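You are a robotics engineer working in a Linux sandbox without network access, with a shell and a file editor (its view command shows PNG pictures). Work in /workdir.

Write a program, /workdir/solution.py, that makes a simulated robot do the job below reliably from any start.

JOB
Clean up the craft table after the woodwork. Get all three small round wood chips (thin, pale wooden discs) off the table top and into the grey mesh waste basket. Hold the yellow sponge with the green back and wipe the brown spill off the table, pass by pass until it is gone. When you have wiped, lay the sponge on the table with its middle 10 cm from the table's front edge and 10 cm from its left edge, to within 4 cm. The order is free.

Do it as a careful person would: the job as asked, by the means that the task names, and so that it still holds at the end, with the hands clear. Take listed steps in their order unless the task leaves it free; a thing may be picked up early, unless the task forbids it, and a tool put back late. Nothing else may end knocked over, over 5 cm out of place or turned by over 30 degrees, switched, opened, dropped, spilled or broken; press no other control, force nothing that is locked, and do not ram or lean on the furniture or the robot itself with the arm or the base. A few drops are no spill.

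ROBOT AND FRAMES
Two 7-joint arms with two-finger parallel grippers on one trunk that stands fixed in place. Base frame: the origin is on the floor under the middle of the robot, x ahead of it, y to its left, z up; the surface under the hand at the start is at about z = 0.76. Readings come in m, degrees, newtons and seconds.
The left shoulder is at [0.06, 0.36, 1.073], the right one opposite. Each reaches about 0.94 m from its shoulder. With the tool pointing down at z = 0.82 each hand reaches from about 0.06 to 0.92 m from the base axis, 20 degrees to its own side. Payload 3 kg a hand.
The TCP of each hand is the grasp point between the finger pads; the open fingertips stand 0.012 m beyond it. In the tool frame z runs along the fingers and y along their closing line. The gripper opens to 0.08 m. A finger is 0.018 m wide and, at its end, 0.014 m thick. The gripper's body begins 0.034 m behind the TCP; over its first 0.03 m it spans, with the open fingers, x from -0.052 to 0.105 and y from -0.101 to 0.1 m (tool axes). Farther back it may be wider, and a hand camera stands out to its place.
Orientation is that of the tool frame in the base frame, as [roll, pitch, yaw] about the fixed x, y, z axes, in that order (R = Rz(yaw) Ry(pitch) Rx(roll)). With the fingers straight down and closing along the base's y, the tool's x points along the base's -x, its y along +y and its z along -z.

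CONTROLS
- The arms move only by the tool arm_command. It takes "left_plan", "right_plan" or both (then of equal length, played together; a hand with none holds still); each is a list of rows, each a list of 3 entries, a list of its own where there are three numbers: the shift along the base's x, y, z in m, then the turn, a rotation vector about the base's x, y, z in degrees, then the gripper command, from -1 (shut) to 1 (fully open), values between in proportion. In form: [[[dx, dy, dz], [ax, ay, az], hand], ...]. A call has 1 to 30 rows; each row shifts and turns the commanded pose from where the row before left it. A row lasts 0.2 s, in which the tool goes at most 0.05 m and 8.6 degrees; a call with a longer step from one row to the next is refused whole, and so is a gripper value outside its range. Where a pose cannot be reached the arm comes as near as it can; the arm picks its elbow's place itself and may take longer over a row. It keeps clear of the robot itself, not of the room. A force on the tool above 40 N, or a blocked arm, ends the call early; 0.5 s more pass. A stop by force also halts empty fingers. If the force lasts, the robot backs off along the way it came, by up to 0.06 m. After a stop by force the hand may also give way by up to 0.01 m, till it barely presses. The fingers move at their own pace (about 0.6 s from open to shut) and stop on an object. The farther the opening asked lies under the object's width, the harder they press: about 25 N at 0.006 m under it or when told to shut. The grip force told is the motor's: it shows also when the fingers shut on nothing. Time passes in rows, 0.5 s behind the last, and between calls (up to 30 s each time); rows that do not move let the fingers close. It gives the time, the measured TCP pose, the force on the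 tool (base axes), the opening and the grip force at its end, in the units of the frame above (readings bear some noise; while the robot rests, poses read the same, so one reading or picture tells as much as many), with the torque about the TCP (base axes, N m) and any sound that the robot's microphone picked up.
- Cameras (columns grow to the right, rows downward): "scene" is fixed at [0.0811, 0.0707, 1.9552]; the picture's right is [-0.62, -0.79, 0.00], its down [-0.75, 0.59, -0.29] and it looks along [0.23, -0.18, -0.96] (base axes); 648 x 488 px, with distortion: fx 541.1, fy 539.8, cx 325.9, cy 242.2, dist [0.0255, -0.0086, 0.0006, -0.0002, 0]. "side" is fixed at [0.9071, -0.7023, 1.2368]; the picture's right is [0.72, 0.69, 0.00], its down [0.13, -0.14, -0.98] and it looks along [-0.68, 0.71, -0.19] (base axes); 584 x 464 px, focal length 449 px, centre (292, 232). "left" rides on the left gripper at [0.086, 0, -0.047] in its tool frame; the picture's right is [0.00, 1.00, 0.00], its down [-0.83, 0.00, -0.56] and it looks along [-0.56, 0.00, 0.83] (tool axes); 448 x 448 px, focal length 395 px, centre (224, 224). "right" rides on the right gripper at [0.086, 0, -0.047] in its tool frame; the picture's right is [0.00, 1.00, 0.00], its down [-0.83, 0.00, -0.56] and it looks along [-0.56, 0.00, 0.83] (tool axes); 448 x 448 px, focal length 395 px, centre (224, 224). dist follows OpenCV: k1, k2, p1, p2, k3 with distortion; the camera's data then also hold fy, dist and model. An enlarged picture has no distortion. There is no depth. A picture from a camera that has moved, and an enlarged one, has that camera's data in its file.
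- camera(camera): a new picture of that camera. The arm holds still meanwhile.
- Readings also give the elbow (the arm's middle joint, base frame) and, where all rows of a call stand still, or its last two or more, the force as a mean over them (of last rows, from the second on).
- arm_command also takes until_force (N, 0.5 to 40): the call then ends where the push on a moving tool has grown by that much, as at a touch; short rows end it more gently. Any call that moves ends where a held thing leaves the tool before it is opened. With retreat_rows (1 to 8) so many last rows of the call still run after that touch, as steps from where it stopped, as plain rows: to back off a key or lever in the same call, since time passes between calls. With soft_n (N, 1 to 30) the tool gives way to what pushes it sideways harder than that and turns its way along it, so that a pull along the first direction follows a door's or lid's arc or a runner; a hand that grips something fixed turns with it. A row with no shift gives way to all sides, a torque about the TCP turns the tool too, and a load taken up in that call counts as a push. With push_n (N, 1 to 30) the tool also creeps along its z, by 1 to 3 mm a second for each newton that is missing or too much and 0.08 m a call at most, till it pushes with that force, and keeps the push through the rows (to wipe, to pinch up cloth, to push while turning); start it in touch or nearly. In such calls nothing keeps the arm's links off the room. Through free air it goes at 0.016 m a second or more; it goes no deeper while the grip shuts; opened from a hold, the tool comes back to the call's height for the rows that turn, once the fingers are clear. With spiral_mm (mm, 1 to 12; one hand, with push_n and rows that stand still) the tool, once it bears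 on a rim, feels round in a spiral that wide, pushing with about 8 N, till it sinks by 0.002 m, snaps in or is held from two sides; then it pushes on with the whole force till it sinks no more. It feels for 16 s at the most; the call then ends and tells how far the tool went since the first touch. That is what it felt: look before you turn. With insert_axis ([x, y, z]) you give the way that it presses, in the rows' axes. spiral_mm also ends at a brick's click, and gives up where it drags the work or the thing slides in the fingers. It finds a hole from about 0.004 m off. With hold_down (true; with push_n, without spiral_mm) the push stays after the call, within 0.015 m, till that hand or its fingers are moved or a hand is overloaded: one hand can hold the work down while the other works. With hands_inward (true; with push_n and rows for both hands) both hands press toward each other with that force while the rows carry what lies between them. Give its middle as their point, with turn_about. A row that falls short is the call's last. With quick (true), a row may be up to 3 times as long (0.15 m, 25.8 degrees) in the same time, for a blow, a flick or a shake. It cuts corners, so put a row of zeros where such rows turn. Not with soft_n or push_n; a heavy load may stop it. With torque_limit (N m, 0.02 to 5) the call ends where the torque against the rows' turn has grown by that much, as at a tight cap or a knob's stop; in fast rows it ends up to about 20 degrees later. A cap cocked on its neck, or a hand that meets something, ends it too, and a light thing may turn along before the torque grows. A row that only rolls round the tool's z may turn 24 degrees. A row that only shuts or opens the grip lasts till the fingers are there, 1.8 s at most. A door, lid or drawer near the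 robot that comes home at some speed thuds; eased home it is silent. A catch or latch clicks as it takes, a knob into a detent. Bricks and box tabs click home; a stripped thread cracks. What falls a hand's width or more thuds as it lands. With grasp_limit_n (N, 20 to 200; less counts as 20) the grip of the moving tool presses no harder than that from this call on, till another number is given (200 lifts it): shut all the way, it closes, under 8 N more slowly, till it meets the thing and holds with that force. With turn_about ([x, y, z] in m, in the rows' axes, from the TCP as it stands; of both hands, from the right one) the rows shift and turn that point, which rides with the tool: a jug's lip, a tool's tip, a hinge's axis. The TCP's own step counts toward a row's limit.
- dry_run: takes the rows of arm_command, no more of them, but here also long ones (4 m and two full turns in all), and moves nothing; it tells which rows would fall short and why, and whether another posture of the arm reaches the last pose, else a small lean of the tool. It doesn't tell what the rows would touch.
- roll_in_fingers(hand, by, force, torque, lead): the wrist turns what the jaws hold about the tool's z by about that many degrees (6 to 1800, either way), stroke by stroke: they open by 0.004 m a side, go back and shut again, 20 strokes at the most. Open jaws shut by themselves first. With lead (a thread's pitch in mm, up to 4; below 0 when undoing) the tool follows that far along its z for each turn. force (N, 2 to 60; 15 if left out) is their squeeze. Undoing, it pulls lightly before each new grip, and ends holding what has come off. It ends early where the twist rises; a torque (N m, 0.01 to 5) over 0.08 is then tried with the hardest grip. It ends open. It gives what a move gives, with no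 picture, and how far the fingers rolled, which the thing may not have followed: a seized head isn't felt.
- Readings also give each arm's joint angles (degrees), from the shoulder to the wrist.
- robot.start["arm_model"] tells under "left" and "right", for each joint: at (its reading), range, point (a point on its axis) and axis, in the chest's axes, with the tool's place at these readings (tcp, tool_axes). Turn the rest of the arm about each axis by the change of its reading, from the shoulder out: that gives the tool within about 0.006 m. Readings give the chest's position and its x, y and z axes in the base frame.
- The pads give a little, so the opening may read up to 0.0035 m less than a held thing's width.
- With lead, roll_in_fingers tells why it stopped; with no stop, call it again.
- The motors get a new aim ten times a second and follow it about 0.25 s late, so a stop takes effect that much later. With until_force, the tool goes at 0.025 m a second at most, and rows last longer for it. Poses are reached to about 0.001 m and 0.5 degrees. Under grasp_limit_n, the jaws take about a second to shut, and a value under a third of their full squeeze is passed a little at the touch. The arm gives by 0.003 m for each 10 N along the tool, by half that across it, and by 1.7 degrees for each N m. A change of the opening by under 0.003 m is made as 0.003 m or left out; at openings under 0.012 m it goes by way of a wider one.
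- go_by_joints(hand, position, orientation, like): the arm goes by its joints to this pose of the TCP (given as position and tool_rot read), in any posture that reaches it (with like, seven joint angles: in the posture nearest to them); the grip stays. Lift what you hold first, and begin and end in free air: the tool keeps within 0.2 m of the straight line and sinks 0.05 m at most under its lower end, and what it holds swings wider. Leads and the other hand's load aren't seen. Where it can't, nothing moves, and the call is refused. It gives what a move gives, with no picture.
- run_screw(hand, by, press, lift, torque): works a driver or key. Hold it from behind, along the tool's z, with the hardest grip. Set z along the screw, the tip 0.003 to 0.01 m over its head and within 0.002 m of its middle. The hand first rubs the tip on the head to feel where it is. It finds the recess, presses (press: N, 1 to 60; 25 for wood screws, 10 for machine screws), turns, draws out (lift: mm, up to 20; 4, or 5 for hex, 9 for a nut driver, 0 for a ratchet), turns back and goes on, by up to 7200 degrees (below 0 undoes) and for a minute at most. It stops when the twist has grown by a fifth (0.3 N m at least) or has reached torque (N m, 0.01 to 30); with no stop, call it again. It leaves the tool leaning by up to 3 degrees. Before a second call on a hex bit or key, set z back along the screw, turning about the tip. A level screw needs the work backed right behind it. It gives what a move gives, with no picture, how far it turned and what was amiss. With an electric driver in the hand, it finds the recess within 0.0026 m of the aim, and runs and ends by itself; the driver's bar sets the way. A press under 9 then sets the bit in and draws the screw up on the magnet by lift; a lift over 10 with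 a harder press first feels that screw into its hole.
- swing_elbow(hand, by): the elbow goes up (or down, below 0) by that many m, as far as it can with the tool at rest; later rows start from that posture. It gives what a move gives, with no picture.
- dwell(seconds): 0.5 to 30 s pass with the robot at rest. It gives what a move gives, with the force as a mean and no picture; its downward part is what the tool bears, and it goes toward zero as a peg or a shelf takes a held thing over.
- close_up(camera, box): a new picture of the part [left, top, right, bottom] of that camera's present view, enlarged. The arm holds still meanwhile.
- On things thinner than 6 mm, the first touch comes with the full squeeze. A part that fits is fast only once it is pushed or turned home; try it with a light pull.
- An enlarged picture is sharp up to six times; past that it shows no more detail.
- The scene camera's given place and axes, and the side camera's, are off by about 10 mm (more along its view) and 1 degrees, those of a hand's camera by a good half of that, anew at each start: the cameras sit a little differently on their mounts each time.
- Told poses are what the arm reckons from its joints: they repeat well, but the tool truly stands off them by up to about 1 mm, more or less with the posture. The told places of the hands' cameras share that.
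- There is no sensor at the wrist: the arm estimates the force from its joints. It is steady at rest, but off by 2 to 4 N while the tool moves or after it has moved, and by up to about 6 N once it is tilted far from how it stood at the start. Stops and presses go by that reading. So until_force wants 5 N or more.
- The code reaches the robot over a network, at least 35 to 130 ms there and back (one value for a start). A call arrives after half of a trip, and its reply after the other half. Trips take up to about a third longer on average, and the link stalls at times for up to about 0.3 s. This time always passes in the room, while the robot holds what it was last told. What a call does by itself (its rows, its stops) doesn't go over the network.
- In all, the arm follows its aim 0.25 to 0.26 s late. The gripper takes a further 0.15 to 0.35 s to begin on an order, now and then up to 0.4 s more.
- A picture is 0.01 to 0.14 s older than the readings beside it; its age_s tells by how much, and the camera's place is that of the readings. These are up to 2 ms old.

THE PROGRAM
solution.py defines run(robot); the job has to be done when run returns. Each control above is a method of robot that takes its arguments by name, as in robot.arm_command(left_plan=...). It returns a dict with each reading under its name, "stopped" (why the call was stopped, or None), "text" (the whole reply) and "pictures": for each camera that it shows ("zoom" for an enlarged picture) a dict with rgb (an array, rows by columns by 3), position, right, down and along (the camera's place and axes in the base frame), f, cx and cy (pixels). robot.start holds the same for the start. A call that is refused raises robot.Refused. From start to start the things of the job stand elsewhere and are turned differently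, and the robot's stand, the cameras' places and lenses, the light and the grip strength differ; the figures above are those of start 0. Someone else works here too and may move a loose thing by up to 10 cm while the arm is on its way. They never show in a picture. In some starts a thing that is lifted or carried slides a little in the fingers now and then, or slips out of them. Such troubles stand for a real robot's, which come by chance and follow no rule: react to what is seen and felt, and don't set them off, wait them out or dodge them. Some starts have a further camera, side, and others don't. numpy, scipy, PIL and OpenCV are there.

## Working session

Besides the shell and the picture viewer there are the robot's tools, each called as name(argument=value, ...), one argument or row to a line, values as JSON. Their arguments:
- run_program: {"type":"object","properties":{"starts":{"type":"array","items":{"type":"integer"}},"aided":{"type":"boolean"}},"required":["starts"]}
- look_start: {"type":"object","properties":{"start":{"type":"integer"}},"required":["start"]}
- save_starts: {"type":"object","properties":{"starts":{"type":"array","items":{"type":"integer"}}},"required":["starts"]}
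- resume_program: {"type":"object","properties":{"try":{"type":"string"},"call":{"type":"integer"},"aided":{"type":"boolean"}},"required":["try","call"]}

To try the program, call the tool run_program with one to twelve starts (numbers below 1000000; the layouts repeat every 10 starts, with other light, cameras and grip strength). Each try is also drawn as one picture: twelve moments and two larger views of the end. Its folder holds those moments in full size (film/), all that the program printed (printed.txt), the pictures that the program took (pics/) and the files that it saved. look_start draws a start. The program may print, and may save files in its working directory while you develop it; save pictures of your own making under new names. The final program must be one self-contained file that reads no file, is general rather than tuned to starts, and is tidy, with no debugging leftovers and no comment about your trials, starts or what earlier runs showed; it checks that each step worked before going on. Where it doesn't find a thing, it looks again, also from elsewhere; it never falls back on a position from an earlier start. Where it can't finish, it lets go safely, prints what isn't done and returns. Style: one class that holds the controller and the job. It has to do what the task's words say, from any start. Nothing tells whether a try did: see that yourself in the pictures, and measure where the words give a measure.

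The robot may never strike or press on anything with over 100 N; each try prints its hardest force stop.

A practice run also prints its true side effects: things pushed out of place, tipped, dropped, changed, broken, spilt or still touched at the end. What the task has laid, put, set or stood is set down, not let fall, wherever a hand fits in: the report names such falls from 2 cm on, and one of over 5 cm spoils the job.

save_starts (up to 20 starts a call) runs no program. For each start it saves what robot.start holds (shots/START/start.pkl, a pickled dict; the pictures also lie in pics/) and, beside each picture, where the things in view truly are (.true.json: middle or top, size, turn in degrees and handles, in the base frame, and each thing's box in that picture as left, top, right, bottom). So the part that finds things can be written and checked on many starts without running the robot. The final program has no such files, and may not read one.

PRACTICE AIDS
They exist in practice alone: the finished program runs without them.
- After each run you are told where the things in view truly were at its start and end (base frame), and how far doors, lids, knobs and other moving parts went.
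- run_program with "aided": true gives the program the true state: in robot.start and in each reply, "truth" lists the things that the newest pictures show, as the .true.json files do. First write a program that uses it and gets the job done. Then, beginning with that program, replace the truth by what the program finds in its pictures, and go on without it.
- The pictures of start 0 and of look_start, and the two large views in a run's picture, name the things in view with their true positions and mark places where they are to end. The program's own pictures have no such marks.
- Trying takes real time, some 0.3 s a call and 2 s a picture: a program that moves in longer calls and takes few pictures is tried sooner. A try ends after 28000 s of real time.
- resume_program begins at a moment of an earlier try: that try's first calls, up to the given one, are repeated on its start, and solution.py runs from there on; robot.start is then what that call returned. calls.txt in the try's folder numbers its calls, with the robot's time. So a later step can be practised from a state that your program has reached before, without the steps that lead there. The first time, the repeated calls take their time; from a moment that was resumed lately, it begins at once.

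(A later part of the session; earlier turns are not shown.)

```bash
cd /workdir && cat src/0_head.py src/1_kin.py src/2_vision.py
```

```text
"""Clean the craft table: chips into the basket, spill wiped, sponge laid at the corner."""
import itertools

import cv2
import numpy as np
from scipy import ndimage
from scipy.spatial.transform import Rotation

# The things of the job (m).
CHIP_COUNT, CHIP_RADIUS, CHIP_HEIGHT = 3, 0.0125, 0.004
SPONGE_LENGTH, SPONGE_WIDTH, SPONGE_HEIGHT = 0.09, 0.06, 0.032
BASKET_HEIGHT, RIM_RADIUS, FOOT_RADIUS = 0.29, 0.13, 0.108
SPONGE_INSET = 0.10
WORK_DEPTH, CLUTTER_HEIGHT = 0.44, 0.09

# The robot (m).
SIDE = {"left": 1, "right": -1}
OTHER = {"left": "right", "right": "left"}
FULL_OPENING, TIP_REACH, FINGER_HALF_WIDTH = 0.08, 0.012, 0.009
CAMERA_PLACE = np.array([0.086, 0.0, -0.047])
CAMERA_SLANT = 34.2
PAD_CORNER = np.array([0.005, 0.0, 0.012])
UP = np.array([0.0, 0.0, 1.0])

# Balls that enclose the hand (tool x, y, z, radius) and the forearm (aside, behind the wrist, radius).
HAND_BALLS = np.array(
    [(0, 0, z, 0.052) for z in (-0.25, -0.207, -0.16, -0.12)]
    + [(0, y, z, 0.034) for y in (-0.075, -0.037, 0, 0.037, 0.075) for z in (-0.056, -0.085)]
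    + [(0, -0.06, -0.125, 0.033), (0, 0.06, -0.125, 0.033), (-0.024, 0, -0.058, 0.03), (0.05, 0, -0.07, 0.03),
       (0.086, 0, -0.052, 0.027), (0, 0.03, -0.005, 0.02), (0, -0.03, -0.005, 0.02)])
FOREARM_BALLS = np.array(
    [(0, 0, 0.055), (0.045, 0, 0.055), (0.085, 0, 0.052), (0.09, 0.05, 0.048), (0.085, 0.1, 0.048),
     (0.07, 0.15, 0.052), (0.04, 0.2, 0.062), (0, 0.26, 0.066), (0, 0.33, 0.08)])

# How the job is done (m, N).
TRAVEL_HEIGHT = 0.38
CHIP_OPENING, SPONGE_OPENING = 0.05, 0.042
SPONGE_GRIP_HEIGHT = 0.027
PINCH_CLEARANCE = 0.165
WIPE_FORCE, LANE_STEP, SPILL_REACH = 7.0, 0.03, 0.12


def attitude(heading, lean):
    """Tool axes with the camera facing `heading` and the fingers `lean` degrees ahead of straight down."""
    angles = np.stack(np.broadcast_arrays(heading, -np.asarray(lean)), -1)
    return Rotation.from_euler("ZY", angles, degrees=True).as_matrix() @ np.diag([-1.0, 1.0, -1.0])


def bearing(vector):
    return np.degrees(np.arctan2(vector[..., 1], vector[..., 0]))


def direction(degrees):
    return np.stack([np.cos(np.radians(degrees)), np.sin(np.radians(degrees))], -1)


def wrapped(degrees):
    return (degrees + 180) % 360 - 180


def at_height(xy, z):
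    xy = np.asarray(xy, float)[..., :2]
    return np.concatenate([xy, np.broadcast_to(z, xy.shape[:-1])[..., None]], -1)


def distance(a, b):
    return np.linalg.norm(np.asarray(a)[..., :2] - np.asarray(b)[..., :2], axis=-1)


def largest(mask):
    """The largest connected part of a mask."""
    labels = ndimage.label(mask)[0]
    return labels == 1 + np.argmax(np.bincount(labels.ravel(), minlength=2)[1:])


def choices(*options):
    """Every combination of the options, as one array for each of them."""
    return np.array(list(itertools.product(*options)), float).T


class CraftTableCleaner:
    """Drives the robot, finds the things in its pictures and does the job."""

    def __init__(self, robot):
        self.robot = robot
        self.state = dict(robot.start)
        self.model = robot.start["arm_model"]
        self.chest = np.array(robot.start["chest position"])
        self.opening = dict.fromkeys(SIDE, FULL_OPENING)
        self.backdrop = dict.fromkeys(SIDE, 0.0)
        self.camera_shift = dict.fromkeys(SIDE, np.zeros(3))
        self.table_z = 0.76
        self.corner = None
        self.table_axes = np.eye(2)
        self.basket = None
        self.spill = None
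        self.clutter = np.zeros((0, 3))
        self.failed_grips = []
        self.lanes_left = []
        self.binned = 0
        self.wiped = self.laid = False

    # ---------------------------------------------------------------- arm model

    def forward(self, hand, joints):
        """TCP, tool axes, joint points and joint axes for each row of joint angles."""
        arm = self.model[hand]
        turn = np.tile(np.eye(3), (len(joints), 1, 1))
        shift = np.tile(self.chest, (len(joints), 1))
        points, axes = [], []
        for j, (point, axis) in enumerate(zip(np.array(arm["point"]), np.array(arm["axis"]))):
            points.append(turn @ point + shift)
            axes.append(turn @ axis)
            turn = turn @ Rotation.from_rotvec(np.outer(joints[:, j] - arm["at"][j], axis), degrees=True).as_matrix()
            shift = points[-1] - turn @ point
        tcp = turn @ np.array(arm["tcp"]) + shift
        return tcp, turn @ np.array(arm["tool_axes"]).T, np.stack(points, 1), np.stack(axes, 1)

    def inverse(self, hand, joints, position, axes, rounds):
        """The least change of the joints that reaches each pose, and what is left of the way."""
        for _ in range(rounds):
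            tcp, tool, points, hinges = self.forward(hand, joints)
            error = np.hstack([position - tcp, Rotation.from_matrix(axes @ tool.transpose(0, 2, 1)).as_rotvec()])
            jacobian = np.concatenate([np.cross(hinges, tcp[:, None] - points), hinges], 2)
            square = jacobian.transpose(0, 2, 1) @ jacobian + 1e-5 * np.eye(6)
            step = np.degrees(jacobian @ np.linalg.solve(square, error[..., None]))[..., 0]
            joints = joints + step / np.maximum(1, np.abs(step).max(1, keepdims=True) / 20)
        return joints, np.linalg.norm(error, axis=1)

    def shoulder(self, hand):
        return self.chest + self.model[hand]["point"][0]

    def posture(self, hand, position, axes, swivel=0):
        """Elbow-up joint angles for each pose, the arm twisted by about `swivel`, and their margin."""
        side = SIDE[hand]
        azimuth = bearing(position - 0.2 * axes[:, :, 2] - self.shoulder(hand))
        joints = np.tile([0.0, 5, 0, 125, 0, 50, 0], (len(position), 1))
        joints[:, 0] = -side * azimuth - swivel
        joints[:, 2] = swivel
        joints[:, 6] = wrapped(side * (bearing(axes[:, :, 1]) - 90 - azimuth) + 45) - 45
        joints, miss = self.inverse(hand, joints, position, axes, 16)
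        return joints, np.where(miss < 2e-3, self.margin(hand, joints), -1.0)

    def margin(self, hand, joints):
        """Room between the arm and the basket (m); below zero also near the end of a joint."""
        low, high = np.array(self.model[hand]["range"]).T
        low[3] += 35
        slack = np.minimum(joints - low, high - joints).min(1) - 4
        room = np.where(slack < 0, -1.0, 0.1)
        if self.basket is None:
            return room
        tcp, tool, points, hinges = self.forward(hand, joints)
        wrist, aside = points[:, 5], -SIDE[hand] * hinges[:, 5]
        back = hinges[:, 4] * np.sign(np.sum(hinges[:, 4] * (points[:, 3] - wrist), 1, keepdims=True))
        centres = np.concatenate([tcp[:, None] + HAND_BALLS[:, :3] @ tool.transpose(0, 2, 1),
                                  wrist[:, None] + FOREARM_BALLS[:, :2] @ np.stack([aside, back], 1)], 1)
        rise = (centres[..., 2] - self.table_z) / BASKET_HEIGHT
        beside = distance(centres, self.basket) - np.interp(rise, [0, 1], [FOOT_RADIUS, RIM_RADIUS])
        above = (rise - 1) * BASKET_HEIGHT
        gap = np.where((beside > 0) & (above > 0), np.hypot(beside, above), np.maximum(beside, above))
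        return np.minimum(room, (gap - np.r_[HAND_BALLS[:, 3], FOREARM_BALLS[:, 2]]).min(1))

    def trace(self, hand, joints, route):
        """Follow straight lines through (position, axes) pairs as the arm would: last joints, least margin."""
        start, start_axes = self.forward(hand, joints)[:2]
        least = np.full(len(joints), 0.1)
        for end, end_axes in route:
            turn = Rotation.from_matrix(end_axes @ start_axes.transpose(0, 2, 1)).as_rotvec()
            count = int(max(np.abs(end - start).max() / 0.03, np.abs(turn).max() / 0.15)) + 1
            for part in np.arange(1, count + 1) / count:
                axes = Rotation.from_rotvec(part * turn).as_matrix() @ start_axes
                joints, miss = self.inverse(hand, joints, start + part * (end - start), axes, 3)
                least = np.minimum(least, np.where(miss < 3e-3, self.margin(hand, joints), -1.0))
            start, start_axes = self.forward(hand, joints)[:2]
        return joints, least

    # ---------------------------------------------------------------- controller

    def call(self, control, **arguments):
        reply = getattr(self.robot, control)(**arguments)
        self.state.update(reply)
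        return reply

    def position(self, hand):
        return np.array(self.state[hand + "_position"])

    def axes(self, hand):
        return Rotation.from_euler("xyz", self.state[hand + "_tool_rot"], degrees=True).as_matrix()

    def heading(self, hand):
        return bearing(self.axes(hand)[:, 1]) - 90

    def joints(self, hand, copies=1):
        return np.tile(np.array(self.state[hand + "_joint angles"], float), (copies, 1))

    def rows(self, hand, shift, turn=(0, 0, 0), count=1, **options):
        """Spread a shift and a turn over `count` rows; returns why the arm stopped early, if it did."""
        row = [(np.array(shift) / count).tolist(), (np.array(turn) / count).tolist(),
               2 * self.opening[hand] / FULL_OPENING - 1]
        for done in range(0, count, 30):
            stopped = self.call("arm_command", **{hand + "_plan": [row] * min(30, count - done)}, **options)["stopped"]
            if stopped:
                return stopped
        return None

    def move(self, hand, position, axes=None, step=0.04):
        """Straight to a pose. Returns False if a held thing is lost on the way."""
        axes = self.axes(hand) if axes is None else axes
        loaded = self.holding(hand)
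        for _ in range(8):
            shift = position - self.position(hand)
            turn = Rotation.from_matrix(axes @ self.axes(hand).T).as_rotvec(degrees=True)
            count = int(max(np.linalg.norm(shift) / step, np.linalg.norm(turn) / 7.5)) + 1
            stopped = self.rows(hand, shift, turn, count)
            if loaded and not self.holding(hand):
                return False
            if not stopped:
                break
            if "held thing" not in stopped:
                raise RuntimeError(stopped)
        if np.linalg.norm(position - self.position(hand)) > 0.015:
            raise RuntimeError("the %s hand fell short of its aim" % hand)
        return True

    def set_opening(self, hand, opening):
        self.opening[hand] = opening
        self.rows(hand, (0, 0, 0))

    def holding(self, hand):
        width = self.state[hand + "_grip_width"]
        return self.opening[hand] < CHIP_OPENING and width > 0.003 and self.state[hand + "_gripper_force"] > 1.5

    def feel(self, hand, position, step, force=5):
        """Straight toward a position until the tool touches something; True if it did."""
        shift = position - self.position(hand)
        return bool(self.rows(hand, shift, count=int(np.linalg.norm(shift) / step) + 1, until_force=force))

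    def rise(self, hand):
        """Up to travel height on the roomiest of a few straight ways."""
        here, axes = self.position(hand), self.axes(hand)
        height = self.table_z + TRAVEL_HEIGHT
        if here[2] > height - 0.03:
            return
        if here[2] < self.table_z + 0.07:
            self.move(hand, here - 0.06 * axes[:, 2])
            here = self.position(hand)
        aside, way = choices((0, 0.05, 0.1, 0.15), range(0, 360, 45))
        ends = at_height(here[:2] + aside[:, None] * direction(way), height)
        margin = self.trace(hand, self.joints(hand, len(ends)), [(ends, axes)])[1]
        self.move(hand, ends[np.argmax(np.minimum(margin, 0.05) - 0.05 * aside)])

    def travel(self, hand, position, axes, joints):
        """Take an empty hand above everything on the table to a pose, in the posture `joints`."""
        self.rise(hand)
        angles = Rotation.from_matrix(axes).as_euler("xyz", degrees=True)
        try:
            self.call("go_by_joints", hand=hand, position=position.tolist(), orientation=angles.tolist(),
                      like=joints.tolist())
        except self.robot.Refused:
            self.move(hand, position, axes)
        if np.linalg.norm(position - self.position(hand)) > 0.01:
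            self.move(hand, position, axes)


    # ---------------------------------------------------------------- pictures

    def view(self, camera):
        """A new picture. That of a hand's camera has its place put right and the fingers masked."""
        view = dict(self.call("camera", camera=camera)["pictures"][camera])
        view["rgb"] = np.float32(view["rgb"]) + 1
        view["basis"] = np.array([view["right"], view["down"], view["along"]])
        view["clear"] = np.ones(view["rgb"].shape[:2], np.float32)
        view["wood"] = self.wood_colour(view["rgb"])
        if camera in SIDE:
            if self.opening[camera] == CHIP_OPENING:
                self.calibrate(camera, view)
            view["position"] = view["position"] + self.camera_shift[camera] @ view["basis"]
            gap = self.state[camera + "_grip_width"] / 2 - 0.003
            corners = self.position(camera) + [(0.008, -gap, 0.014), (0.008, gap, 0.014)] @ self.axes(camera).T
            (left, top), (right, _) = self.project(view, corners).astype(int)
            view["clear"][top:, :max(left, 0)] = view["clear"][top:, right:] = 0
        return view

    def calibrate(self, hand, view):
        """Find how far a hand's camera sits off its told place from the corners of the dark finger pads."""
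        self.backdrop[hand] = np.maximum(self.backdrop[hand], cv2.GaussianBlur(view["rgb"][..., 0], (0, 0), 1))
        dark = ndimage.binary_opening(self.backdrop[hand] < 0.42 * view["wood"][0], np.ones((5, 5)))
        labels = ndimage.label(dark)[0]
        corners = []
        for columns, inner in ((slice(50, 170), np.max), (slice(280, 400), np.min)):
            counts = np.bincount(labels[400:, columns].ravel(), minlength=2)[1:]
            pad = labels == 1 + np.argmax(counts)
            top = np.argmax(pad.sum(1) > 20)
            if counts.max() < 200 or not 300 < top < 435:
                return
            corners.append((inner(np.nonzero(pad[top:top + 9])[1]), top))
        (left, left_top), (right, right_top) = corners
        depth = view["f"] * self.state[hand + "_grip_width"] / max(right - left, 1)
        seen = depth * np.array([(left + right + 1) / 2 - view["cx"], (left_top + right_top) / 2 - view["cy"], view["f"]])
        shift = view["basis"] @ (self.position(hand) + self.axes(hand) @ PAD_CORNER - view["position"]) - seen / view["f"]
        if abs(left_top - right_top) < 12 and np.linalg.norm(shift) < 0.022:
            self.camera_shift[hand] = shift

    @staticmethod
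    def project(view, points):
        """Column and row of points in a picture."""
        local = (points - view["position"]) @ view["basis"].T
        flat = local[..., :2] / np.maximum(local[..., 2:], 1e-3)
        square = np.minimum(np.sum(flat ** 2, -1, keepdims=True), 1)
        k1, k2 = view.get("dist", (0, 0))[:2]
        focal, centre = np.array([view["f"], view.get("fy", view["f"])]), np.array([view["cx"], view["cy"]])
        return flat * (1 + k1 * square + k2 * square ** 2) * focal + centre - 0.5

    @staticmethod
    def wood_colour(rgb):
        """The colour of the well lit table top in a picture."""
        colours = cv2.blur(rgb, (5, 5))[::4, ::4].reshape(-1, 3)
        red, green, blue = colours.T
        woody = (red > 0.98 * green) & (red < 1.45 * green) & (blue > 0.5 * green) & (blue < 0.9 * green)
        warmth = np.where(woody, red + green - 2 * blue, 0)
        return np.median(colours[warmth >= np.percentile(warmth, 90)], 0)

    def pixel_size(self, view, point):
        return np.linalg.norm(at_height(point, self.table_z) - view["position"]) / view["f"]

    def flatten(self, view, area, height, step, blur=0.0):
        """A picture as a map of the level `height` above the table: places, where it shows them, and
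        how much lighter, redder and bluer than the table top they are (logarithms)."""
        places = np.stack(np.meshgrid(*[np.arange(a, b, step) for a, b in zip(*area)], indexing="ij"), -1)
        pixels = np.float32(self.project(view, at_height(places, self.table_z + height)))
        sigma = max(0.3, max(blur, 0.45 * step) / self.pixel_size(view, np.mean(area, 0)))
        rgb = cv2.remap(cv2.GaussianBlur(view["rgb"], (0, 0), sigma), pixels, None, cv2.INTER_LINEAR,
                        borderMode=cv2.BORDER_REPLICATE)
        red, green, blue = np.moveaxis(np.log(rgb / view["wood"]), -1, 0)
        shown = cv2.remap(view["clear"], pixels, None, cv2.INTER_LINEAR) > 0.99
        return places, shown, (red + green) / 2, red - green, blue - green

    @staticmethod
    def wooden(light, red, blue):
        return (np.abs(red) < 0.14) & (np.abs(blue) < 0.22) & (light > -0.9)

    def area_under(self, view, reach=0.4):
        """The bounds of the part of the table's working depth that a picture may show."""
        middle = view["position"] + view["along"] * (view["position"][2] - self.table_z) / -view["along"][2]
        corners = np.array([self.on_table(x, y) for x in (0, WORK_DEPTH) for y in (0, 1.3)])
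        low = np.clip(middle[:2] - reach, corners.min(0) - 0.01, corners.max(0) - 0.1)
        return low, np.clip(middle[:2] + reach, low + 0.1, corners.max(0) + 0.01)

    def open_top(self, view, places, inset):
        """Which places lie `inset` inside the table's edges and are not seen through the basket."""
        local = (places - self.corner) @ self.table_axes
        free = (local[..., 0] > inset) & (local[..., 1] < -inset)
        for rise in np.linspace(0, 1, 6):
            sight = places + (view["position"][:2] - places) * rise * BASKET_HEIGHT / (view["position"][2] - self.table_z)
            free = free & (distance(sight, self.basket) > FOOT_RADIUS + rise * (RIM_RADIUS + 0.02 - FOOT_RADIUS))
        return free

    # ---------------------------------------------------------------- things in a picture

    def table_in(self, view):
        """The table's front left corner and its axes (inward from the front edge, to the left), or None."""
        step = 0.002
        places, shown, light, red, blue = self.flatten(view, ((0.05, -0.3), (1.1, 0.9)), 0, step, blur=step)
        warm = np.exp(light)[..., None] * np.exp(np.stack([red / 2, -red / 2, blue - red / 2], -1)) * view["wood"]
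        top = largest(ndimage.binary_opening(shown & (warm @ [1, 1, -2] > 0.68 * view["wood"] @ [1, 1, -2]), np.ones((7, 7))))
        inside = ndimage.binary_erosion(shown, iterations=3)
        rows, columns = np.nonzero(top.any(1))[0], np.nonzero(top.any(0))[0]
        front = np.argmax(top, 0)[columns], columns
        left = rows, top.shape[1] - 1 - np.argmax(top[:, ::-1], 1)[rows]
        front, left = places[front][inside[front]], places[left][inside[left]]
        if min(len(front), len(left)) * step < 0.12:
            return None
        fits = []
        for angle in np.arange(-15, 15.1, 0.25):
            axes = np.stack([direction(angle), direction(angle + 90)], 1)
            offsets, lengths = [], []
            for across in (front @ axes[:, 0], left @ axes[:, 1]):
                close = np.abs(across[:, None] - across) < 0.003
                offsets.append(across[close[np.argmax(close.sum(1))]].mean())
                lengths.append(step * np.maximum(0, 1 - np.abs(across - offsets[-1]) / 0.006).sum())
            fits.append((lengths, axes @ offsets, axes))
        lengths, corner, axes = max(fits, key=lambda fit: sum(fit[0]))
        return (corner, axes) if min(lengths) > 0.1 else None

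    def basket_in(self, view):
        """Where the basket's grey bottom and, above it, its rim fit a picture, or None."""
        step, reach = 0.003, 55
        radius = step * np.hypot(*np.mgrid[-reach:reach + 1, -reach:reach + 1])

        def ring(at, width):
            weights = np.float32(np.exp(-0.5 * ((radius - at) / width) ** 2))
            return weights / weights.sum()

        def evidence(height, kernel):
            places, shown, light, red, blue = self.flatten(view, ((0.0, -1.0), (1.2, 0.6)), height, step)
            grey = np.clip((blue - red) / 0.3, 0, 1) * np.clip((light + 1.5) / 0.4, 0, 1)
            return places, np.maximum(0, cv2.filter2D(np.float32(np.where(shown, grey, 0.2)), -1, kernel))

        middle = RIM_RADIUS - 0.003
        places, bottom = evidence(0.015, (ring(0.03, 0.02) + ring(0.065, 0.015) + ring(0.095, 0.006)) / 3 - ring(0.135, 0.008))
        rim = evidence(BASKET_HEIGHT - 0.003, ring(middle, 0.002) - (ring(middle - 0.013, 0.003) + ring(middle + 0.013, 0.003)) / 2)[1]
        best = np.unravel_index(np.argmax(rim * bottom), rim.shape)
        return places[best] if rim[best] > 0.12 and bottom[best] > 0.45 else None

    def chips_in(self, view, area, step):
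        """(score, place) of each wood-coloured patch of a chip's size with a dark line or another
        colour round it, the clearest first."""
        margin = CHIP_RADIUS + 0.009
        places, shown, light, red, blue = self.flatten(view, (area[0] - margin, area[1] + margin), CHIP_HEIGHT, step)
        reach = int(margin / step)
        offsets = step * np.stack(np.mgrid[-reach:reach + 1, -reach:reach + 1], -1)
        outside, sector = np.linalg.norm(offsets, axis=-1) - CHIP_RADIUS, bearing(offsets) // 30 % 12
        pixel = np.clip(0.9 * self.pixel_size(view, np.mean(area, 0)), 0.0007, 0.0016)

        def mean(image, weights):
            return cv2.filter2D(np.float32(image), -1, np.float32(weights / weights.sum()))[reach:-reach, reach:-reach]

        def ring(image, at, width):
            return np.array([mean(image, np.exp(-0.8 * ((outside - at) / width) ** 2) * (sector == k)) for k in range(12)])

        wooden = self.wooden(light, red, blue)
        inner, line, outer = ring(light, -1.3 * pixel, pixel), ring(light, 1.3 * pixel, pixel), ring(light, 0.0065, 0.0013)
        depth = np.minimum(inner, (inner + outer) / 2) - line
        if pixel > 0.001:
            # From afar, a dark line counts only where it is no part of a cord, an edge or a stain.
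            labels = ndimage.label(~wooden | ~shown | (light < ndimage.grey_closing(light, int(0.012 / step)) - 0.3))[0]
            extent = np.array([0] + [max(span.stop - span.start for span in box) for box in ndimage.find_objects(labels)])
            depth[(ring(extent[labels] * step > 0.04, 1.3 * pixel, 1.5 * pixel) > 0.08) | (outer < inner - 0.18)] = 0
        on_wood = np.minimum(np.sort(depth, 0)[1:10], 0.2).mean(0) * (mean(wooden & shown, (outside > 0.004) & (outside < 0.009)) > 0.4)
        top = mean(wooden & shown, outside < -2 * pixel)
        on_other = 0.4 * (mean(~wooden & shown, (outside > pixel) & (outside < 0.004)) * top ** 4 - 0.7)
        score = np.maximum(on_wood, on_other) * (top > 0.97)
        peaks = (score > 0.02) & (score == ndimage.maximum_filter(score, int(0.025 / step)))
        found = zip(score[peaks], places[reach:-reach, reach:-reach][peaks])
        return sorted((chip for chip in found if self.open_top(view, chip[1], -0.005)), key=lambda chip: -chip[0])

    def chips_inside(self, view):
        """How many chips a picture shows on the basket's bottom; one that lies on another is missed."""
        step = 0.001
        places, shown, light, red, blue = self.flatten(view, (self.basket - 0.11, self.basket + 0.11), 0.008, step, 0.0015)
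        bottom = distance(places, self.basket) < FOOT_RADIUS - 0.01
        wood = shown & bottom & (red - blue > np.median((red - blue)[bottom]) / 2) & (red < 0.2) & (light > -0.8)
        labels = ndimage.label(ndimage.binary_opening(wood, np.ones((11, 11))))[0]
        return int(np.round(np.bincount(labels.ravel())[1:] * step ** 2 / (np.pi * CHIP_RADIUS ** 2)).sum())

    def sponge_in(self, view):
        """The middle of the sponge's green back and the bearing of its long side, or None."""
        step = 0.001
        places, shown, _, red, blue = self.flatten(view, self.area_under(view), SPONGE_HEIGHT, step, blur=step)
        green = shown & (red < -0.5)
        inner_blue = cv2.GaussianBlur(blue * green, (0, 0), 3) / (cv2.GaussianBlur(1.0 * green, (0, 0), 3) + 1e-6)
        labels = ndimage.label(ndimage.binary_opening(green & (inner_blue < -0.05), np.ones((7, 7))))[0]
        for label, box in enumerate(ndimage.find_objects(labels), 1):
            patch = places[box][labels[box] == label]
            middle, sides, angle = cv2.minAreaRect(np.float32(patch / step))
            misfit = np.abs(step * np.sort(sides) - [SPONGE_WIDTH, SPONGE_LENGTH])
            if misfit[0] < 0.007 and misfit[1] < 0.011 and len(patch) > 0.8 * np.prod(sides):
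                return step * np.array(middle), angle + 90 * (sides[1] > sides[0])
        return None

    def stains_in(self, view):
        """Points of the table top that are browner than its wood, and their excess of brown."""
        step = 0.001
        places, shown, _, red, blue = self.flatten(view, self.area_under(view), 0, step, blur=0.0012)
        bare = shown & self.open_top(view, places, 0.012) & ~ndimage.maximum_filter(red < -0.5, 37)
        red, blue = (tint - np.median(tint[bare] if bare.any() else tint) for tint in (red, blue))
        stain = ndimage.binary_opening(bare & (red - blue > 0.1) & (blue < -0.04), np.ones((3, 3)))
        return places[stain], (red - blue)[stain]

    def clutter_in(self, view):
        """Points on top of what lies on the table: the sponge, flat stains and papers, and shaded, tall things."""
        step = 0.003
        places, shown, light, red, blue = self.flatten(view, self.area_under(view), 0, step)
        other = shown & self.open_top(view, places, 0.012) & ~self.wooden(light, red, blue)
        labels, count = ndimage.label(ndimage.binary_erosion(other))
        height = np.zeros(other.shape)
        for label in range(1, count + 1):
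            patch = labels == label
            if np.median(blue[patch]) < -0.05:
                height[patch] = np.where(red[patch] < 0.15, SPONGE_HEIGHT, CHIP_HEIGHT)
            else:
                height[patch] = CLUTTER_HEIGHT if light[patch].std() > 0.2 else CHIP_HEIGHT
        height = ndimage.maximum_filter(height, 3)[::3, ::3]
        return at_height(places[::3, ::3], self.table_z + height)[height > 0]
```

```bash
cd /workdir && cat src/3_job.py src/4_run.py
```

```text
    # ---------------------------------------------------------------- looking around

    def on_table(self, from_front, from_left):
        """Base x, y of the point that far from the table's front and left edges."""
        return self.corner + np.stack([from_front, np.negative(from_left)], -1) @ self.table_axes.T

    def overhead(self, hand, point):
        """The place at travel height nearest to above `point` that is in easy reach."""
        shoulder = self.shoulder(hand)[:2]
        span = np.clip(distance(point, shoulder), 0.38, 0.62)
        return at_height(shoulder + span * direction(bearing(point - shoulder)), self.table_z + TRAVEL_HEIGHT)

    def look_at(self, hand, point, height=0.5, slant=15, heading=None):
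        """Bring the hand's camera `height` above the table, aimed at `point`, and take a picture."""
        self.park(OTHER[hand])
        if heading is None:
            heading = bearing(point - self.shoulder(hand)[:2])
        slants, turns, heights = choices(range(0, 56, 5), (0, -20, 20, -45, 45, -90, 90), (height, 0.46))
        axes = attitude(heading + turns, slants - CAMERA_SLANT)
        back = (heights * np.tan(np.radians(slants - 4)))[:, None] * direction(heading + turns)
        positions = at_height(point - back, self.table_z + heights) - axes @ CAMERA_PLACE
        joints, margin = self.posture(hand, positions, axes)
        cost = np.abs(slants - slant) + np.abs(turns) / 3 + 50 * np.abs(heights - height)
        crowded = SIDE[hand] * (positions[:, 1] - self.position(OTHER[hand])[1]) < 0.35
        cost[(margin < 0.03) | crowded | (positions[:, 2] < self.table_z + TRAVEL_HEIGHT - 0.02)] = np.inf
        best = np.argmin(cost)
        if np.isfinite(cost[best]):
            self.travel(hand, positions[best], axes[best], joints[best])
        return self.view(hand)

    def park(self, hand):
        """Put the idle hand high up on its own side, its camera on the basket."""
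        side = SIDE[hand]
        target = np.array([0.45, -0.3]) if self.basket is None else self.basket
        position = np.array([0.36, side * max(0.66, side * target[1] + 0.3), self.table_z + 0.6])
        slant = np.degrees(np.arctan2(distance(target, position) + 0.08, 0.65 - 0.6 * BASKET_HEIGHT))
        axes = attitude(bearing(target - position[:2]), slant - 3 - CAMERA_SLANT)
        if np.linalg.norm(position - self.position(hand)) > 0.03 or np.abs(axes - self.axes(hand)).max() > 0.1:
            self.travel(hand, position, axes, self.posture(hand, position[None], axes[None])[0][0])

    def survey(self):
        """Pictures of the table top from one place after another; notes the clutter that they show."""
        ahead = bearing(self.table_axes[:, 0])
        looks = [("left", self.on_table(0.17, 0.2), 15, ahead), ("left", self.on_table(0.17, 0.48), 20, None),
                 ("left", self.on_table(0.27, 0.3), 5, ahead)]
        looks += [("left" if way > 0 else "right", self.basket + 0.24 * direction(ahead + way), 5, None)
                  for way in (90, 30, -30, -90)]
        clutter = []
        for hand, point, slant, heading in looks:
            view = self.look_at(hand, point, 0.5, slant, heading)
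            clutter.append(self.clutter_in(view))
            self.clutter = np.concatenate(clutter)
            yield view

    def find_table(self):
        """Find the table's front left corner, then measure it again from above it."""
        for point in ((0.42, 0.22), (0.68, 0.25), (0.45, 0.5), (0.45, 0.0)):
            rough = self.table_in(self.look_at("left", np.array(point), 0.62, 8, 0))
            if rough:
                above = rough[0] + rough[1] @ [0.15, -0.15]
                fine = self.table_in(self.look_at("left", above, 0.5, 10, bearing(rough[1][:, 0])))
                if fine and distance(fine[0], rough[0]) < 0.04:
                    self.corner, self.table_axes = fine
                    return
        raise RuntimeError("the table's edges are not seen")

    def find_basket(self, hand):
        """Look for the basket, first with the idle hand's camera. Returns the picture that shows it."""
        for camera in (OTHER[hand], "scene", hand):
            view = self.view(camera)
            basket = self.basket_in(view)
            if basket is not None:
                self.basket = basket
                return view
        raise RuntimeError("the basket is not seen")

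    def basket_moved(self, hand):
        before = self.basket
        self.find_basket(hand)
        return distance(before, self.basket) > 0.018

    def find_spill(self):
        """Note the points of the spill and of the drops round it."""
        for view in self.survey():
            points, brown = self.stains_in(view)
            if np.sum(brown > 0.5) > 300:
                self.spill = points[distance(points, np.median(points[brown > 0.5], 0)) < SPILL_REACH]
                return

    def find_chip(self):
        """The first chip that shows clearly, else the best faint one that has not been tried, else None."""
        faint = []
        for view in self.survey():
            for score, chip in self.chips_in(view, self.area_under(view), 0.0013):
                failures = sum(distance(chip, place) < 0.02 for place, _ in self.failed_grips)
                if score > 0.03 and failures < 3:
                    return chip
                if not failures:
                    faint.append((score, chip))
        return max(faint, key=lambda chip: chip[0])[1] if faint else None

    def crowding(self, grasp, axes, opening, clutter):
        """For each pose, how much the open hand is in the way of clutter, or like a grip that has failed."""
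        x, y, z = np.einsum("pnj,pjk->kpn", clutter - grasp[:, None], axes)
        body = (x > -0.06) & (x < 0.112) & (np.abs(y) < 0.108) & (z < -0.028)
        fingers = (np.abs(x) < 0.015) & (np.abs(y) < opening / 2 + 0.02) & (z < TIP_REACH + 0.002)
        crowding = np.tanh(np.sum(body | fingers, 1) / 12)
        for place, heading in self.failed_grips:
            crowding += (distance(grasp, place) < 0.025) & (axes[:, :2, 1] @ direction(heading + 90) > 0.92)
        return crowding

    # ---------------------------------------------------------------- chips

    def pinch_pose(self, chip, heading, lean):
        """The pose in which the fingertips stand on the table on both sides of a chip."""
        axes = attitude(heading, lean)
        contact = np.stack(np.broadcast_arrays(np.clip(lean / 4000, -0.005, 0.005), 0, TIP_REACH), -1)
        height = TIP_REACH * np.cos(np.radians(lean)) + FINGER_HALF_WIDTH * np.abs(np.sin(np.radians(lean)))
        return at_height(chip - np.einsum("...ij,...j", axes, contact)[..., :2], self.table_z + height), axes

    def lift_spot(self, chip):
        """Where a chip is raised: close by, but over bare table, away from the edges and the basket."""
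        spots = self.on_table(*choices(np.arange(0.12, 0.27, 0.02), np.arange(0.12, 1.3, 0.02)))
        room = distance(spots[:, None], self.clutter).min(1, initial=0.07)
        return spots[np.argmin(distance(spots, chip) - 2 * room + 5 * np.maximum(0.31 - distance(spots, self.basket), 0))]

    def plan_pinch(self, hand, chip):
        """The most upright way to take a chip that keeps the arm off the basket, or None. A chip at the
        basket's foot is come at from `back` beside it, and the basket gives way by that much at most."""
        outward = bearing(chip - self.basket)
        back = max(0, PINCH_CLEARANCE - distance(chip, self.basket)) * direction(outward)
        azimuth = bearing(chip - self.shoulder(hand)[:2])
        turn, lean, swivel = choices(range(-105, 106, 15), (0, 4, 8, 12, 16, -5, -10, -15, -20, -25), (-30, 0, 30))
        grasp, axes = self.pinch_pose(chip + back, azimuth + turn, lean)
        joints, margin = self.posture(hand, grasp, axes, swivel)
        crowding = self.crowding(grasp, axes, CHIP_OPENING, self.clutter[distance(self.clutter, chip) < 0.2])
        cost = np.abs(lean) + np.abs(turn) / 20 + np.abs(swivel) / 10 + 20 * crowding
        keep = np.argsort(cost + 500 * np.maximum(0.05 - margin, 0))[:150]
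        grasp, axes, joints, margin, cost = grasp[keep], axes[keep], joints[keep], margin[keep], cost[keep]
        spot = self.lift_spot(chip)
        hover = grasp - 0.12 * axes[:, :, 2]
        top = self.overhead(hand, spot)
        entry, margin_in = self.trace(hand, joints, [(hover, axes), (at_height(spot, self.table_z + 0.16), axes), (top, axes)])
        margin_out = self.trace(hand, joints, [(at_height(spot, self.table_z + 0.07), axes), (top, axes)])[1]
        margin = np.minimum.reduce([margin, margin_in, margin_out])
        best = np.argmin(cost + 500 * np.maximum(0.05 - margin, 0) + 1000 * (margin < -0.01))
        if margin[best] < -0.01:
            return None
        return {"heading": azimuth + turn[keep[best]], "lean": lean[keep[best]], "back": back, "spot": spot,
                "top": top, "joints": entry[best], "margin": margin[best]}

    def plan_raise(self, hand, spot):
        """A pose at travel height, as nearly above `spot` as the hand gets from where it is."""
        lean, inward = choices((0, 15, 30, 45), (0, 0.25, 0.5, 0.75, 1))
        axes = self.axes(hand) @ Rotation.from_euler("y", -lean[:, None], degrees=True).as_matrix()
        above = at_height(spot, self.table_z + TRAVEL_HEIGHT)
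        positions = above + inward[:, None] * (self.overhead(hand, spot) - above)
        margin = self.trace(hand, self.joints(hand, len(lean)), [(positions, axes)])[1]
        best = np.argmin(lean + 600 * distance(positions, spot) + 3000 * np.maximum(0.03 - margin, 0))
        return positions[best], axes[best]

    def plan_drop(self, hand, joints=None):
        """A pose just above the basket's mouth that the hand reaches (from `joints`, if given), or None."""
        spot = self.basket + 0.025 * direction(120.0 * self.binned)
        azimuth = bearing(spot - self.shoulder(hand)[:2])
        lean, short, turn = choices(range(-30, 61, 10), (0, 0.02, 0.04), (0, -30, 30))
        axes = attitude(azimuth + turn, lean)
        height = self.table_z + BASKET_HEIGHT + 0.045 + 0.0009 * np.abs(lean)
        positions = at_height(spot - short[:, None] * direction(azimuth), height)
        if joints is None:
            margin = self.posture(hand, positions, axes)[1]
        else:
            margin = self.trace(hand, np.repeat(joints, len(lean), 0), [(positions, axes)])[1]
        cost = np.where(margin > 0.012, np.abs(lean) + 600 * short + np.abs(turn) / 10, np.inf)
        best = np.argmin(cost)
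        return (positions[best], axes[best]) if np.isfinite(cost[best]) else None

    def take_chip(self, hand, chip, plan):
        """Go down on a chip, looking again at each stage, and pinch it. Returns True if it is held."""
        heading, lean, back = plan["heading"], plan["lean"], plan["back"]
        axes = attitude(heading, lean)
        self.park(OTHER[hand])
        self.travel(hand, plan["top"], axes, plan["joints"])
        self.move(hand, at_height(plan["spot"], self.table_z + 0.16))
        for above, allowed in ((0.12, 0.025), (0.04, 0.01)):
            if self.basket_moved(hand):
                return False
            self.move(hand, self.pinch_pose(chip + back, heading, lean)[0] - above * axes[:, 2], axes)
            seen = [(score, place) for score, place in self.chips_in(self.view(hand), (chip - 0.04, chip + 0.04), 0.0005)
                    if score > 0.03 and distance(place, chip) < allowed]
            if not seen:
                return False
            chip = seen[0][1]
        grasp = self.pinch_pose(chip, heading, lean)[0]
        if self.feel(hand, grasp + at_height(back, 0.006), 0.005, force=8):
            return False
        if back.any() and self.feel(hand, grasp + 0.006 * UP, 0.002, force=12):
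            return False
        for _ in range(3):
            if not self.feel(hand, grasp - 0.004 * UP, 0.0006) or self.position(hand)[2] < grasp[2] + 0.002:
                break
        else:
            return False
        self.set_opening(hand, 0)
        return self.holding(hand) and self.move(hand, self.position(hand) + 0.012 * UP, step=0.006)

    def carry_chip(self, hand, spot):
        """Carry the held chip over the basket and let it go there. Returns False if it slips out before."""
        here = self.position(hand)[:2]
        aside = here + (spot - here) * min(1, 0.03 / (distance(spot, here) + 1e-6))
        if not (self.move(hand, at_height(aside, self.table_z + 0.055), step=0.02)
                and self.move(hand, at_height(spot, self.table_z + 0.07), step=0.03)
                and self.move(hand, *self.plan_raise(hand, spot), step=0.03)):
            return False
        for _ in range(3):
            drop = self.plan_drop(hand, self.joints(hand))
            if drop is None:
                raise RuntimeError("the basket is out of reach")
            if not self.move(hand, *drop, step=0.03):
                return False
            if not self.basket_moved(hand):
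                break
        else:
            raise RuntimeError("the basket is not seen at one place")
        self.rows(hand, (0, 0, 0))
        held = self.holding(hand)
        self.set_opening(hand, CHIP_OPENING)
        return held

    def bin_chip(self, chip):
        """Take one chip to the basket with a hand that reaches both, and see whether it has arrived."""
        inside = self.chips_inside(self.find_basket("left"))
        for hand in SIDE:
            plan = self.plan_drop(hand) and self.plan_pinch(hand, chip)
            if plan:
                break
        else:
            self.failed_grips.append((chip, 0))
            return
        self.failed_grips.append((chip, plan["heading"]))
        if self.take_chip(hand, chip, plan):
            self.failed_grips.pop()
            if self.carry_chip(hand, plan["spot"]):
                self.binned += 1
            else:
                self.binned += self.chips_inside(self.find_basket(hand)) > inside

    def clear_chips(self):
        for _ in range(4 * CHIP_COUNT):
            chip = self.find_chip() if self.binned < CHIP_COUNT else None
            if chip is None:
                return
            self.attempt(self.bin_chip, chip)

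    # ---------------------------------------------------------------- sponge and spill

    def lanes(self, stains):
        """Start and end of overlapping passes, parallel to the front edge, that cover the stains."""
        local = (stains - self.corner) @ self.table_axes
        near, right = local.min(0)
        far, left = local.max(0)
        inset = min(0.015, (far - near) / 2)
        near, far = np.maximum([near + inset, far - inset], 0.04)
        count = int(np.ceil((far - near) / LANE_STEP - 0.01)) + 1
        return [(self.on_table(x, max(-left - SPONGE_WIDTH / 2 - 0.04, 0.035)), self.on_table(x, -right + 0.03))
                for x in np.linspace(far, near, count)]

    def plan_work(self, spots):
        """The heading and the least lean with which the left hand works at all these spots."""
        lean, turn = choices(range(0, -31, -6), (0, -15, 15, -35, -60))
        heading = bearing(self.table_axes[:, 0]) + turn
        margin = np.full(len(lean), 0.1)
        for spot, above in itertools.product(spots, (0, 0.03)):
            position = np.tile(at_height(spot, self.table_z + SPONGE_GRIP_HEIGHT + above), (len(lean), 1))
            joints, room = self.posture("left", position, attitude(heading, lean))
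            margin = np.minimum(margin, np.where(joints[:, 3] < 169, room, -1))
        best = np.argmin(np.abs(lean) + np.abs(turn) + 3000 * np.maximum(0.015 - margin, 0))
        return heading[best], lean[best]

    def plan_grip(self, sponge, lean, work_heading):
        """The better of the two ways to grip the sponge across its width with this lean."""
        middle, angle = sponge
        heading, swivel = choices((angle, angle + 180), (0, -25, 25))
        axes = attitude(heading, lean)
        grasp = np.tile(at_height(middle, self.table_z + SPONGE_GRIP_HEIGHT), (len(heading), 1))
        joints, margin = self.posture("left", grasp, axes, swivel)
        top = self.overhead("left", middle)
        entry, margin_in = self.trace("left", joints, [(grasp + 0.12 * UP, axes), (top, axes)])
        margin = np.minimum(margin, margin_in)
        crowding = self.crowding(grasp, axes, FULL_OPENING, self.clutter[self.clutter[:, 2] > self.table_z + 0.05])
        cost = np.abs(wrapped(heading - work_heading)) / 5 + np.abs(swivel) + 50 * crowding
        best = np.argmin(cost + 3000 * np.maximum(0.02 - margin, 0))
        return {"heading": heading[best], "top": top, "joints": entry[best], "margin": margin[best],
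                "crowding": crowding[best]}

    def take_sponge(self, sponge, lean, plan):
        """Go down on the sponge, looking again on the way, and lift it. Returns True if it is held."""
        middle, heading = sponge[0], plan["heading"]
        self.park("right")
        self.travel("left", plan["top"], attitude(heading, lean), plan["joints"])
        for above, allowed in ((0.12, 0.03), (0.06, 0.01)):
            self.move("left", at_height(middle, self.table_z + SPONGE_GRIP_HEIGHT + above), attitude(heading, lean))
            seen = self.sponge_in(self.view("left"))
            if seen is None or distance(seen[0], middle) > allowed:
                return False
            middle, heading = seen[0], heading + wrapped(2 * (seen[1] - heading)) / 2
        grasp = at_height(middle, self.table_z + SPONGE_GRIP_HEIGHT)
        self.move("left", grasp + 0.06 * UP, attitude(heading, lean))
        if self.feel("left", grasp, 0.005, force=6) and self.position("left")[2] > grasp[2] + 0.004:
            self.failed_grips.append((middle, heading))
            return False
        self.set_opening("left", SPONGE_OPENING)
        return self.holding("left") and self.move("left", grasp + 0.04 * UP, step=0.015)

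    def set_down(self, spot, axes):
        """Carry the sponge low to a spot and lower it onto the table. Returns False if it is lost."""
        rest = at_height(spot, self.table_z + SPONGE_GRIP_HEIGHT)
        if not (self.move("left", at_height(self.position("left"), rest[2] + 0.025), step=0.02)
                and self.move("left", rest + 0.025 * UP, axes, step=0.03)):
            return False
        self.feel("left", rest - 0.008 * UP, 0.003)
        return self.holding("left")

    def wipe(self, axes):
        """Wipe each lane that is left there and back under a steady push. Returns False if the sponge is lost."""
        while self.lanes_left:
            start, end = self.lanes_left[0]
            if not self.set_down(start, axes):
                return False
            for aim in (end, start):
                shift = at_height(aim - self.position("left")[:2], 0)
                self.rows("left", shift, count=int(np.linalg.norm(shift) / 0.014) + 1,
                          push_n=WIPE_FORCE, insert_axis=[0, 0, -1])
                if not self.holding("left"):
                    return False
            self.lanes_left.pop(0)
        return True

    def use_sponge(self, sponge, goal):
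        """Take the sponge, wipe the lanes that are left and lay it at the goal."""
        self.find_basket("left")
        heading, lean = self.plan_work([goal, *itertools.chain(*self.lanes_left)])
        axes = attitude(heading, lean)
        if self.take_sponge(sponge, lean, self.plan_grip(sponge, lean, heading)) and self.wipe(axes):
            self.set_down(goal, axes)

    def inspect(self, goal):
        """Look whether stains are left and the sponge lies at the goal. Returns the sponge, or None."""
        self.set_opening("left", FULL_OPENING)
        views = self.survey()
        first = next(views)
        if self.spill is not None and not self.lanes_left:
            stains = self.stains_in(first)[0]
            stains = stains[distance(stains, np.median(self.spill, 0)) < SPILL_REACH]
            self.lanes_left = self.lanes(stains) if len(stains) else []
        self.wiped = self.spill is not None and not self.lanes_left
        sponge = next(filter(None, map(self.sponge_in, itertools.chain([first], views))), None)
        self.laid = sponge is not None and distance(sponge[0], goal) < 0.02
        return sponge

    def clear_spill(self):
        goal = self.on_table(SPONGE_INSET, SPONGE_INSET)
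        for _ in range(6):
            sponge = self.inspect(goal)
            if sponge is None or (self.laid and not self.lanes_left):
                return
            self.laid = False
            self.attempt(self.use_sponge, sponge, goal)
        self.inspect(goal)

    # ---------------------------------------------------------------- the whole job

    def let_go(self, hand):
        """Set down what the hand still holds, open it and raise it."""
        sponge = self.opening[hand] == SPONGE_OPENING
        if self.holding(hand):
            here = self.position(hand)
            if here[2] > self.table_z + 0.1:
                self.move(hand, at_height(self.lift_spot(here), here[2]), attitude(self.heading(hand), 0))
                self.move(hand, at_height(self.position(hand), self.table_z + 0.06))
            rest = at_height(self.position(hand), self.table_z + (SPONGE_GRIP_HEIGHT if sponge else TIP_REACH + 0.002))
            if self.position(hand)[2] > rest[2] + 0.002:
                self.feel(hand, rest, 0.003)
        if self.opening[hand] < CHIP_OPENING:
            self.set_opening(hand, FULL_OPENING if sponge else CHIP_OPENING)
        if self.position(hand)[2] < self.table_z + 0.06:
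            self.move(hand, self.position(hand) + 0.045 * UP, step=0.02)
        self.rise(hand)

    def attempt(self, action, *arguments):
        """Do an action and then free the hands, also where the arm is stopped or a call is refused."""
        for step, values in [(action, arguments)] + [(self.let_go, [hand]) for hand in SIDE]:
            try:
                step(*values)
            except (RuntimeError, self.robot.Refused) as trouble:
                print("Interrupted:", trouble)

    def get_bearings(self):
        for hand in SIDE:
            self.set_opening(hand, CHIP_OPENING)
        self.find_table()
        self.look_at("left", self.on_table(0.17, 0.48), 0.5, 20)
        self.find_basket("left")
        self.find_spill()
        if self.spill is not None:
            self.lanes_left = self.lanes(self.spill)

    def unfinished(self):
        checks = {"%d of the chips not seen to reach the basket" % (CHIP_COUNT - self.binned): self.binned >= CHIP_COUNT,
                  "the spill not found" if self.spill is None else "the spill not wiped away": self.wiped,
                  "the sponge not laid at its place": self.laid}
        return [words for words, done in checks.items() if not done]

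    def work(self):
        """Chips first, so that the sponge sweeps none off the table; a second round takes up what is left."""
        for _ in range(2):
            if self.spill is None:
                self.attempt(self.get_bearings)
            if self.basket is not None:
                self.set_opening("left", CHIP_OPENING)
                self.attempt(self.clear_chips)
                self.attempt(self.clear_spill)
            if not self.unfinished():
                break
        self.attempt(self.park, "left")
        if self.unfinished():
            print("Not done:", "; ".join(self.unfinished()) + ".")
        else:
            print("Done: the chips are in the basket, the spill is gone and the sponge lies at its place.")


def run(robot):
    CraftTableCleaner(robot).work()
```

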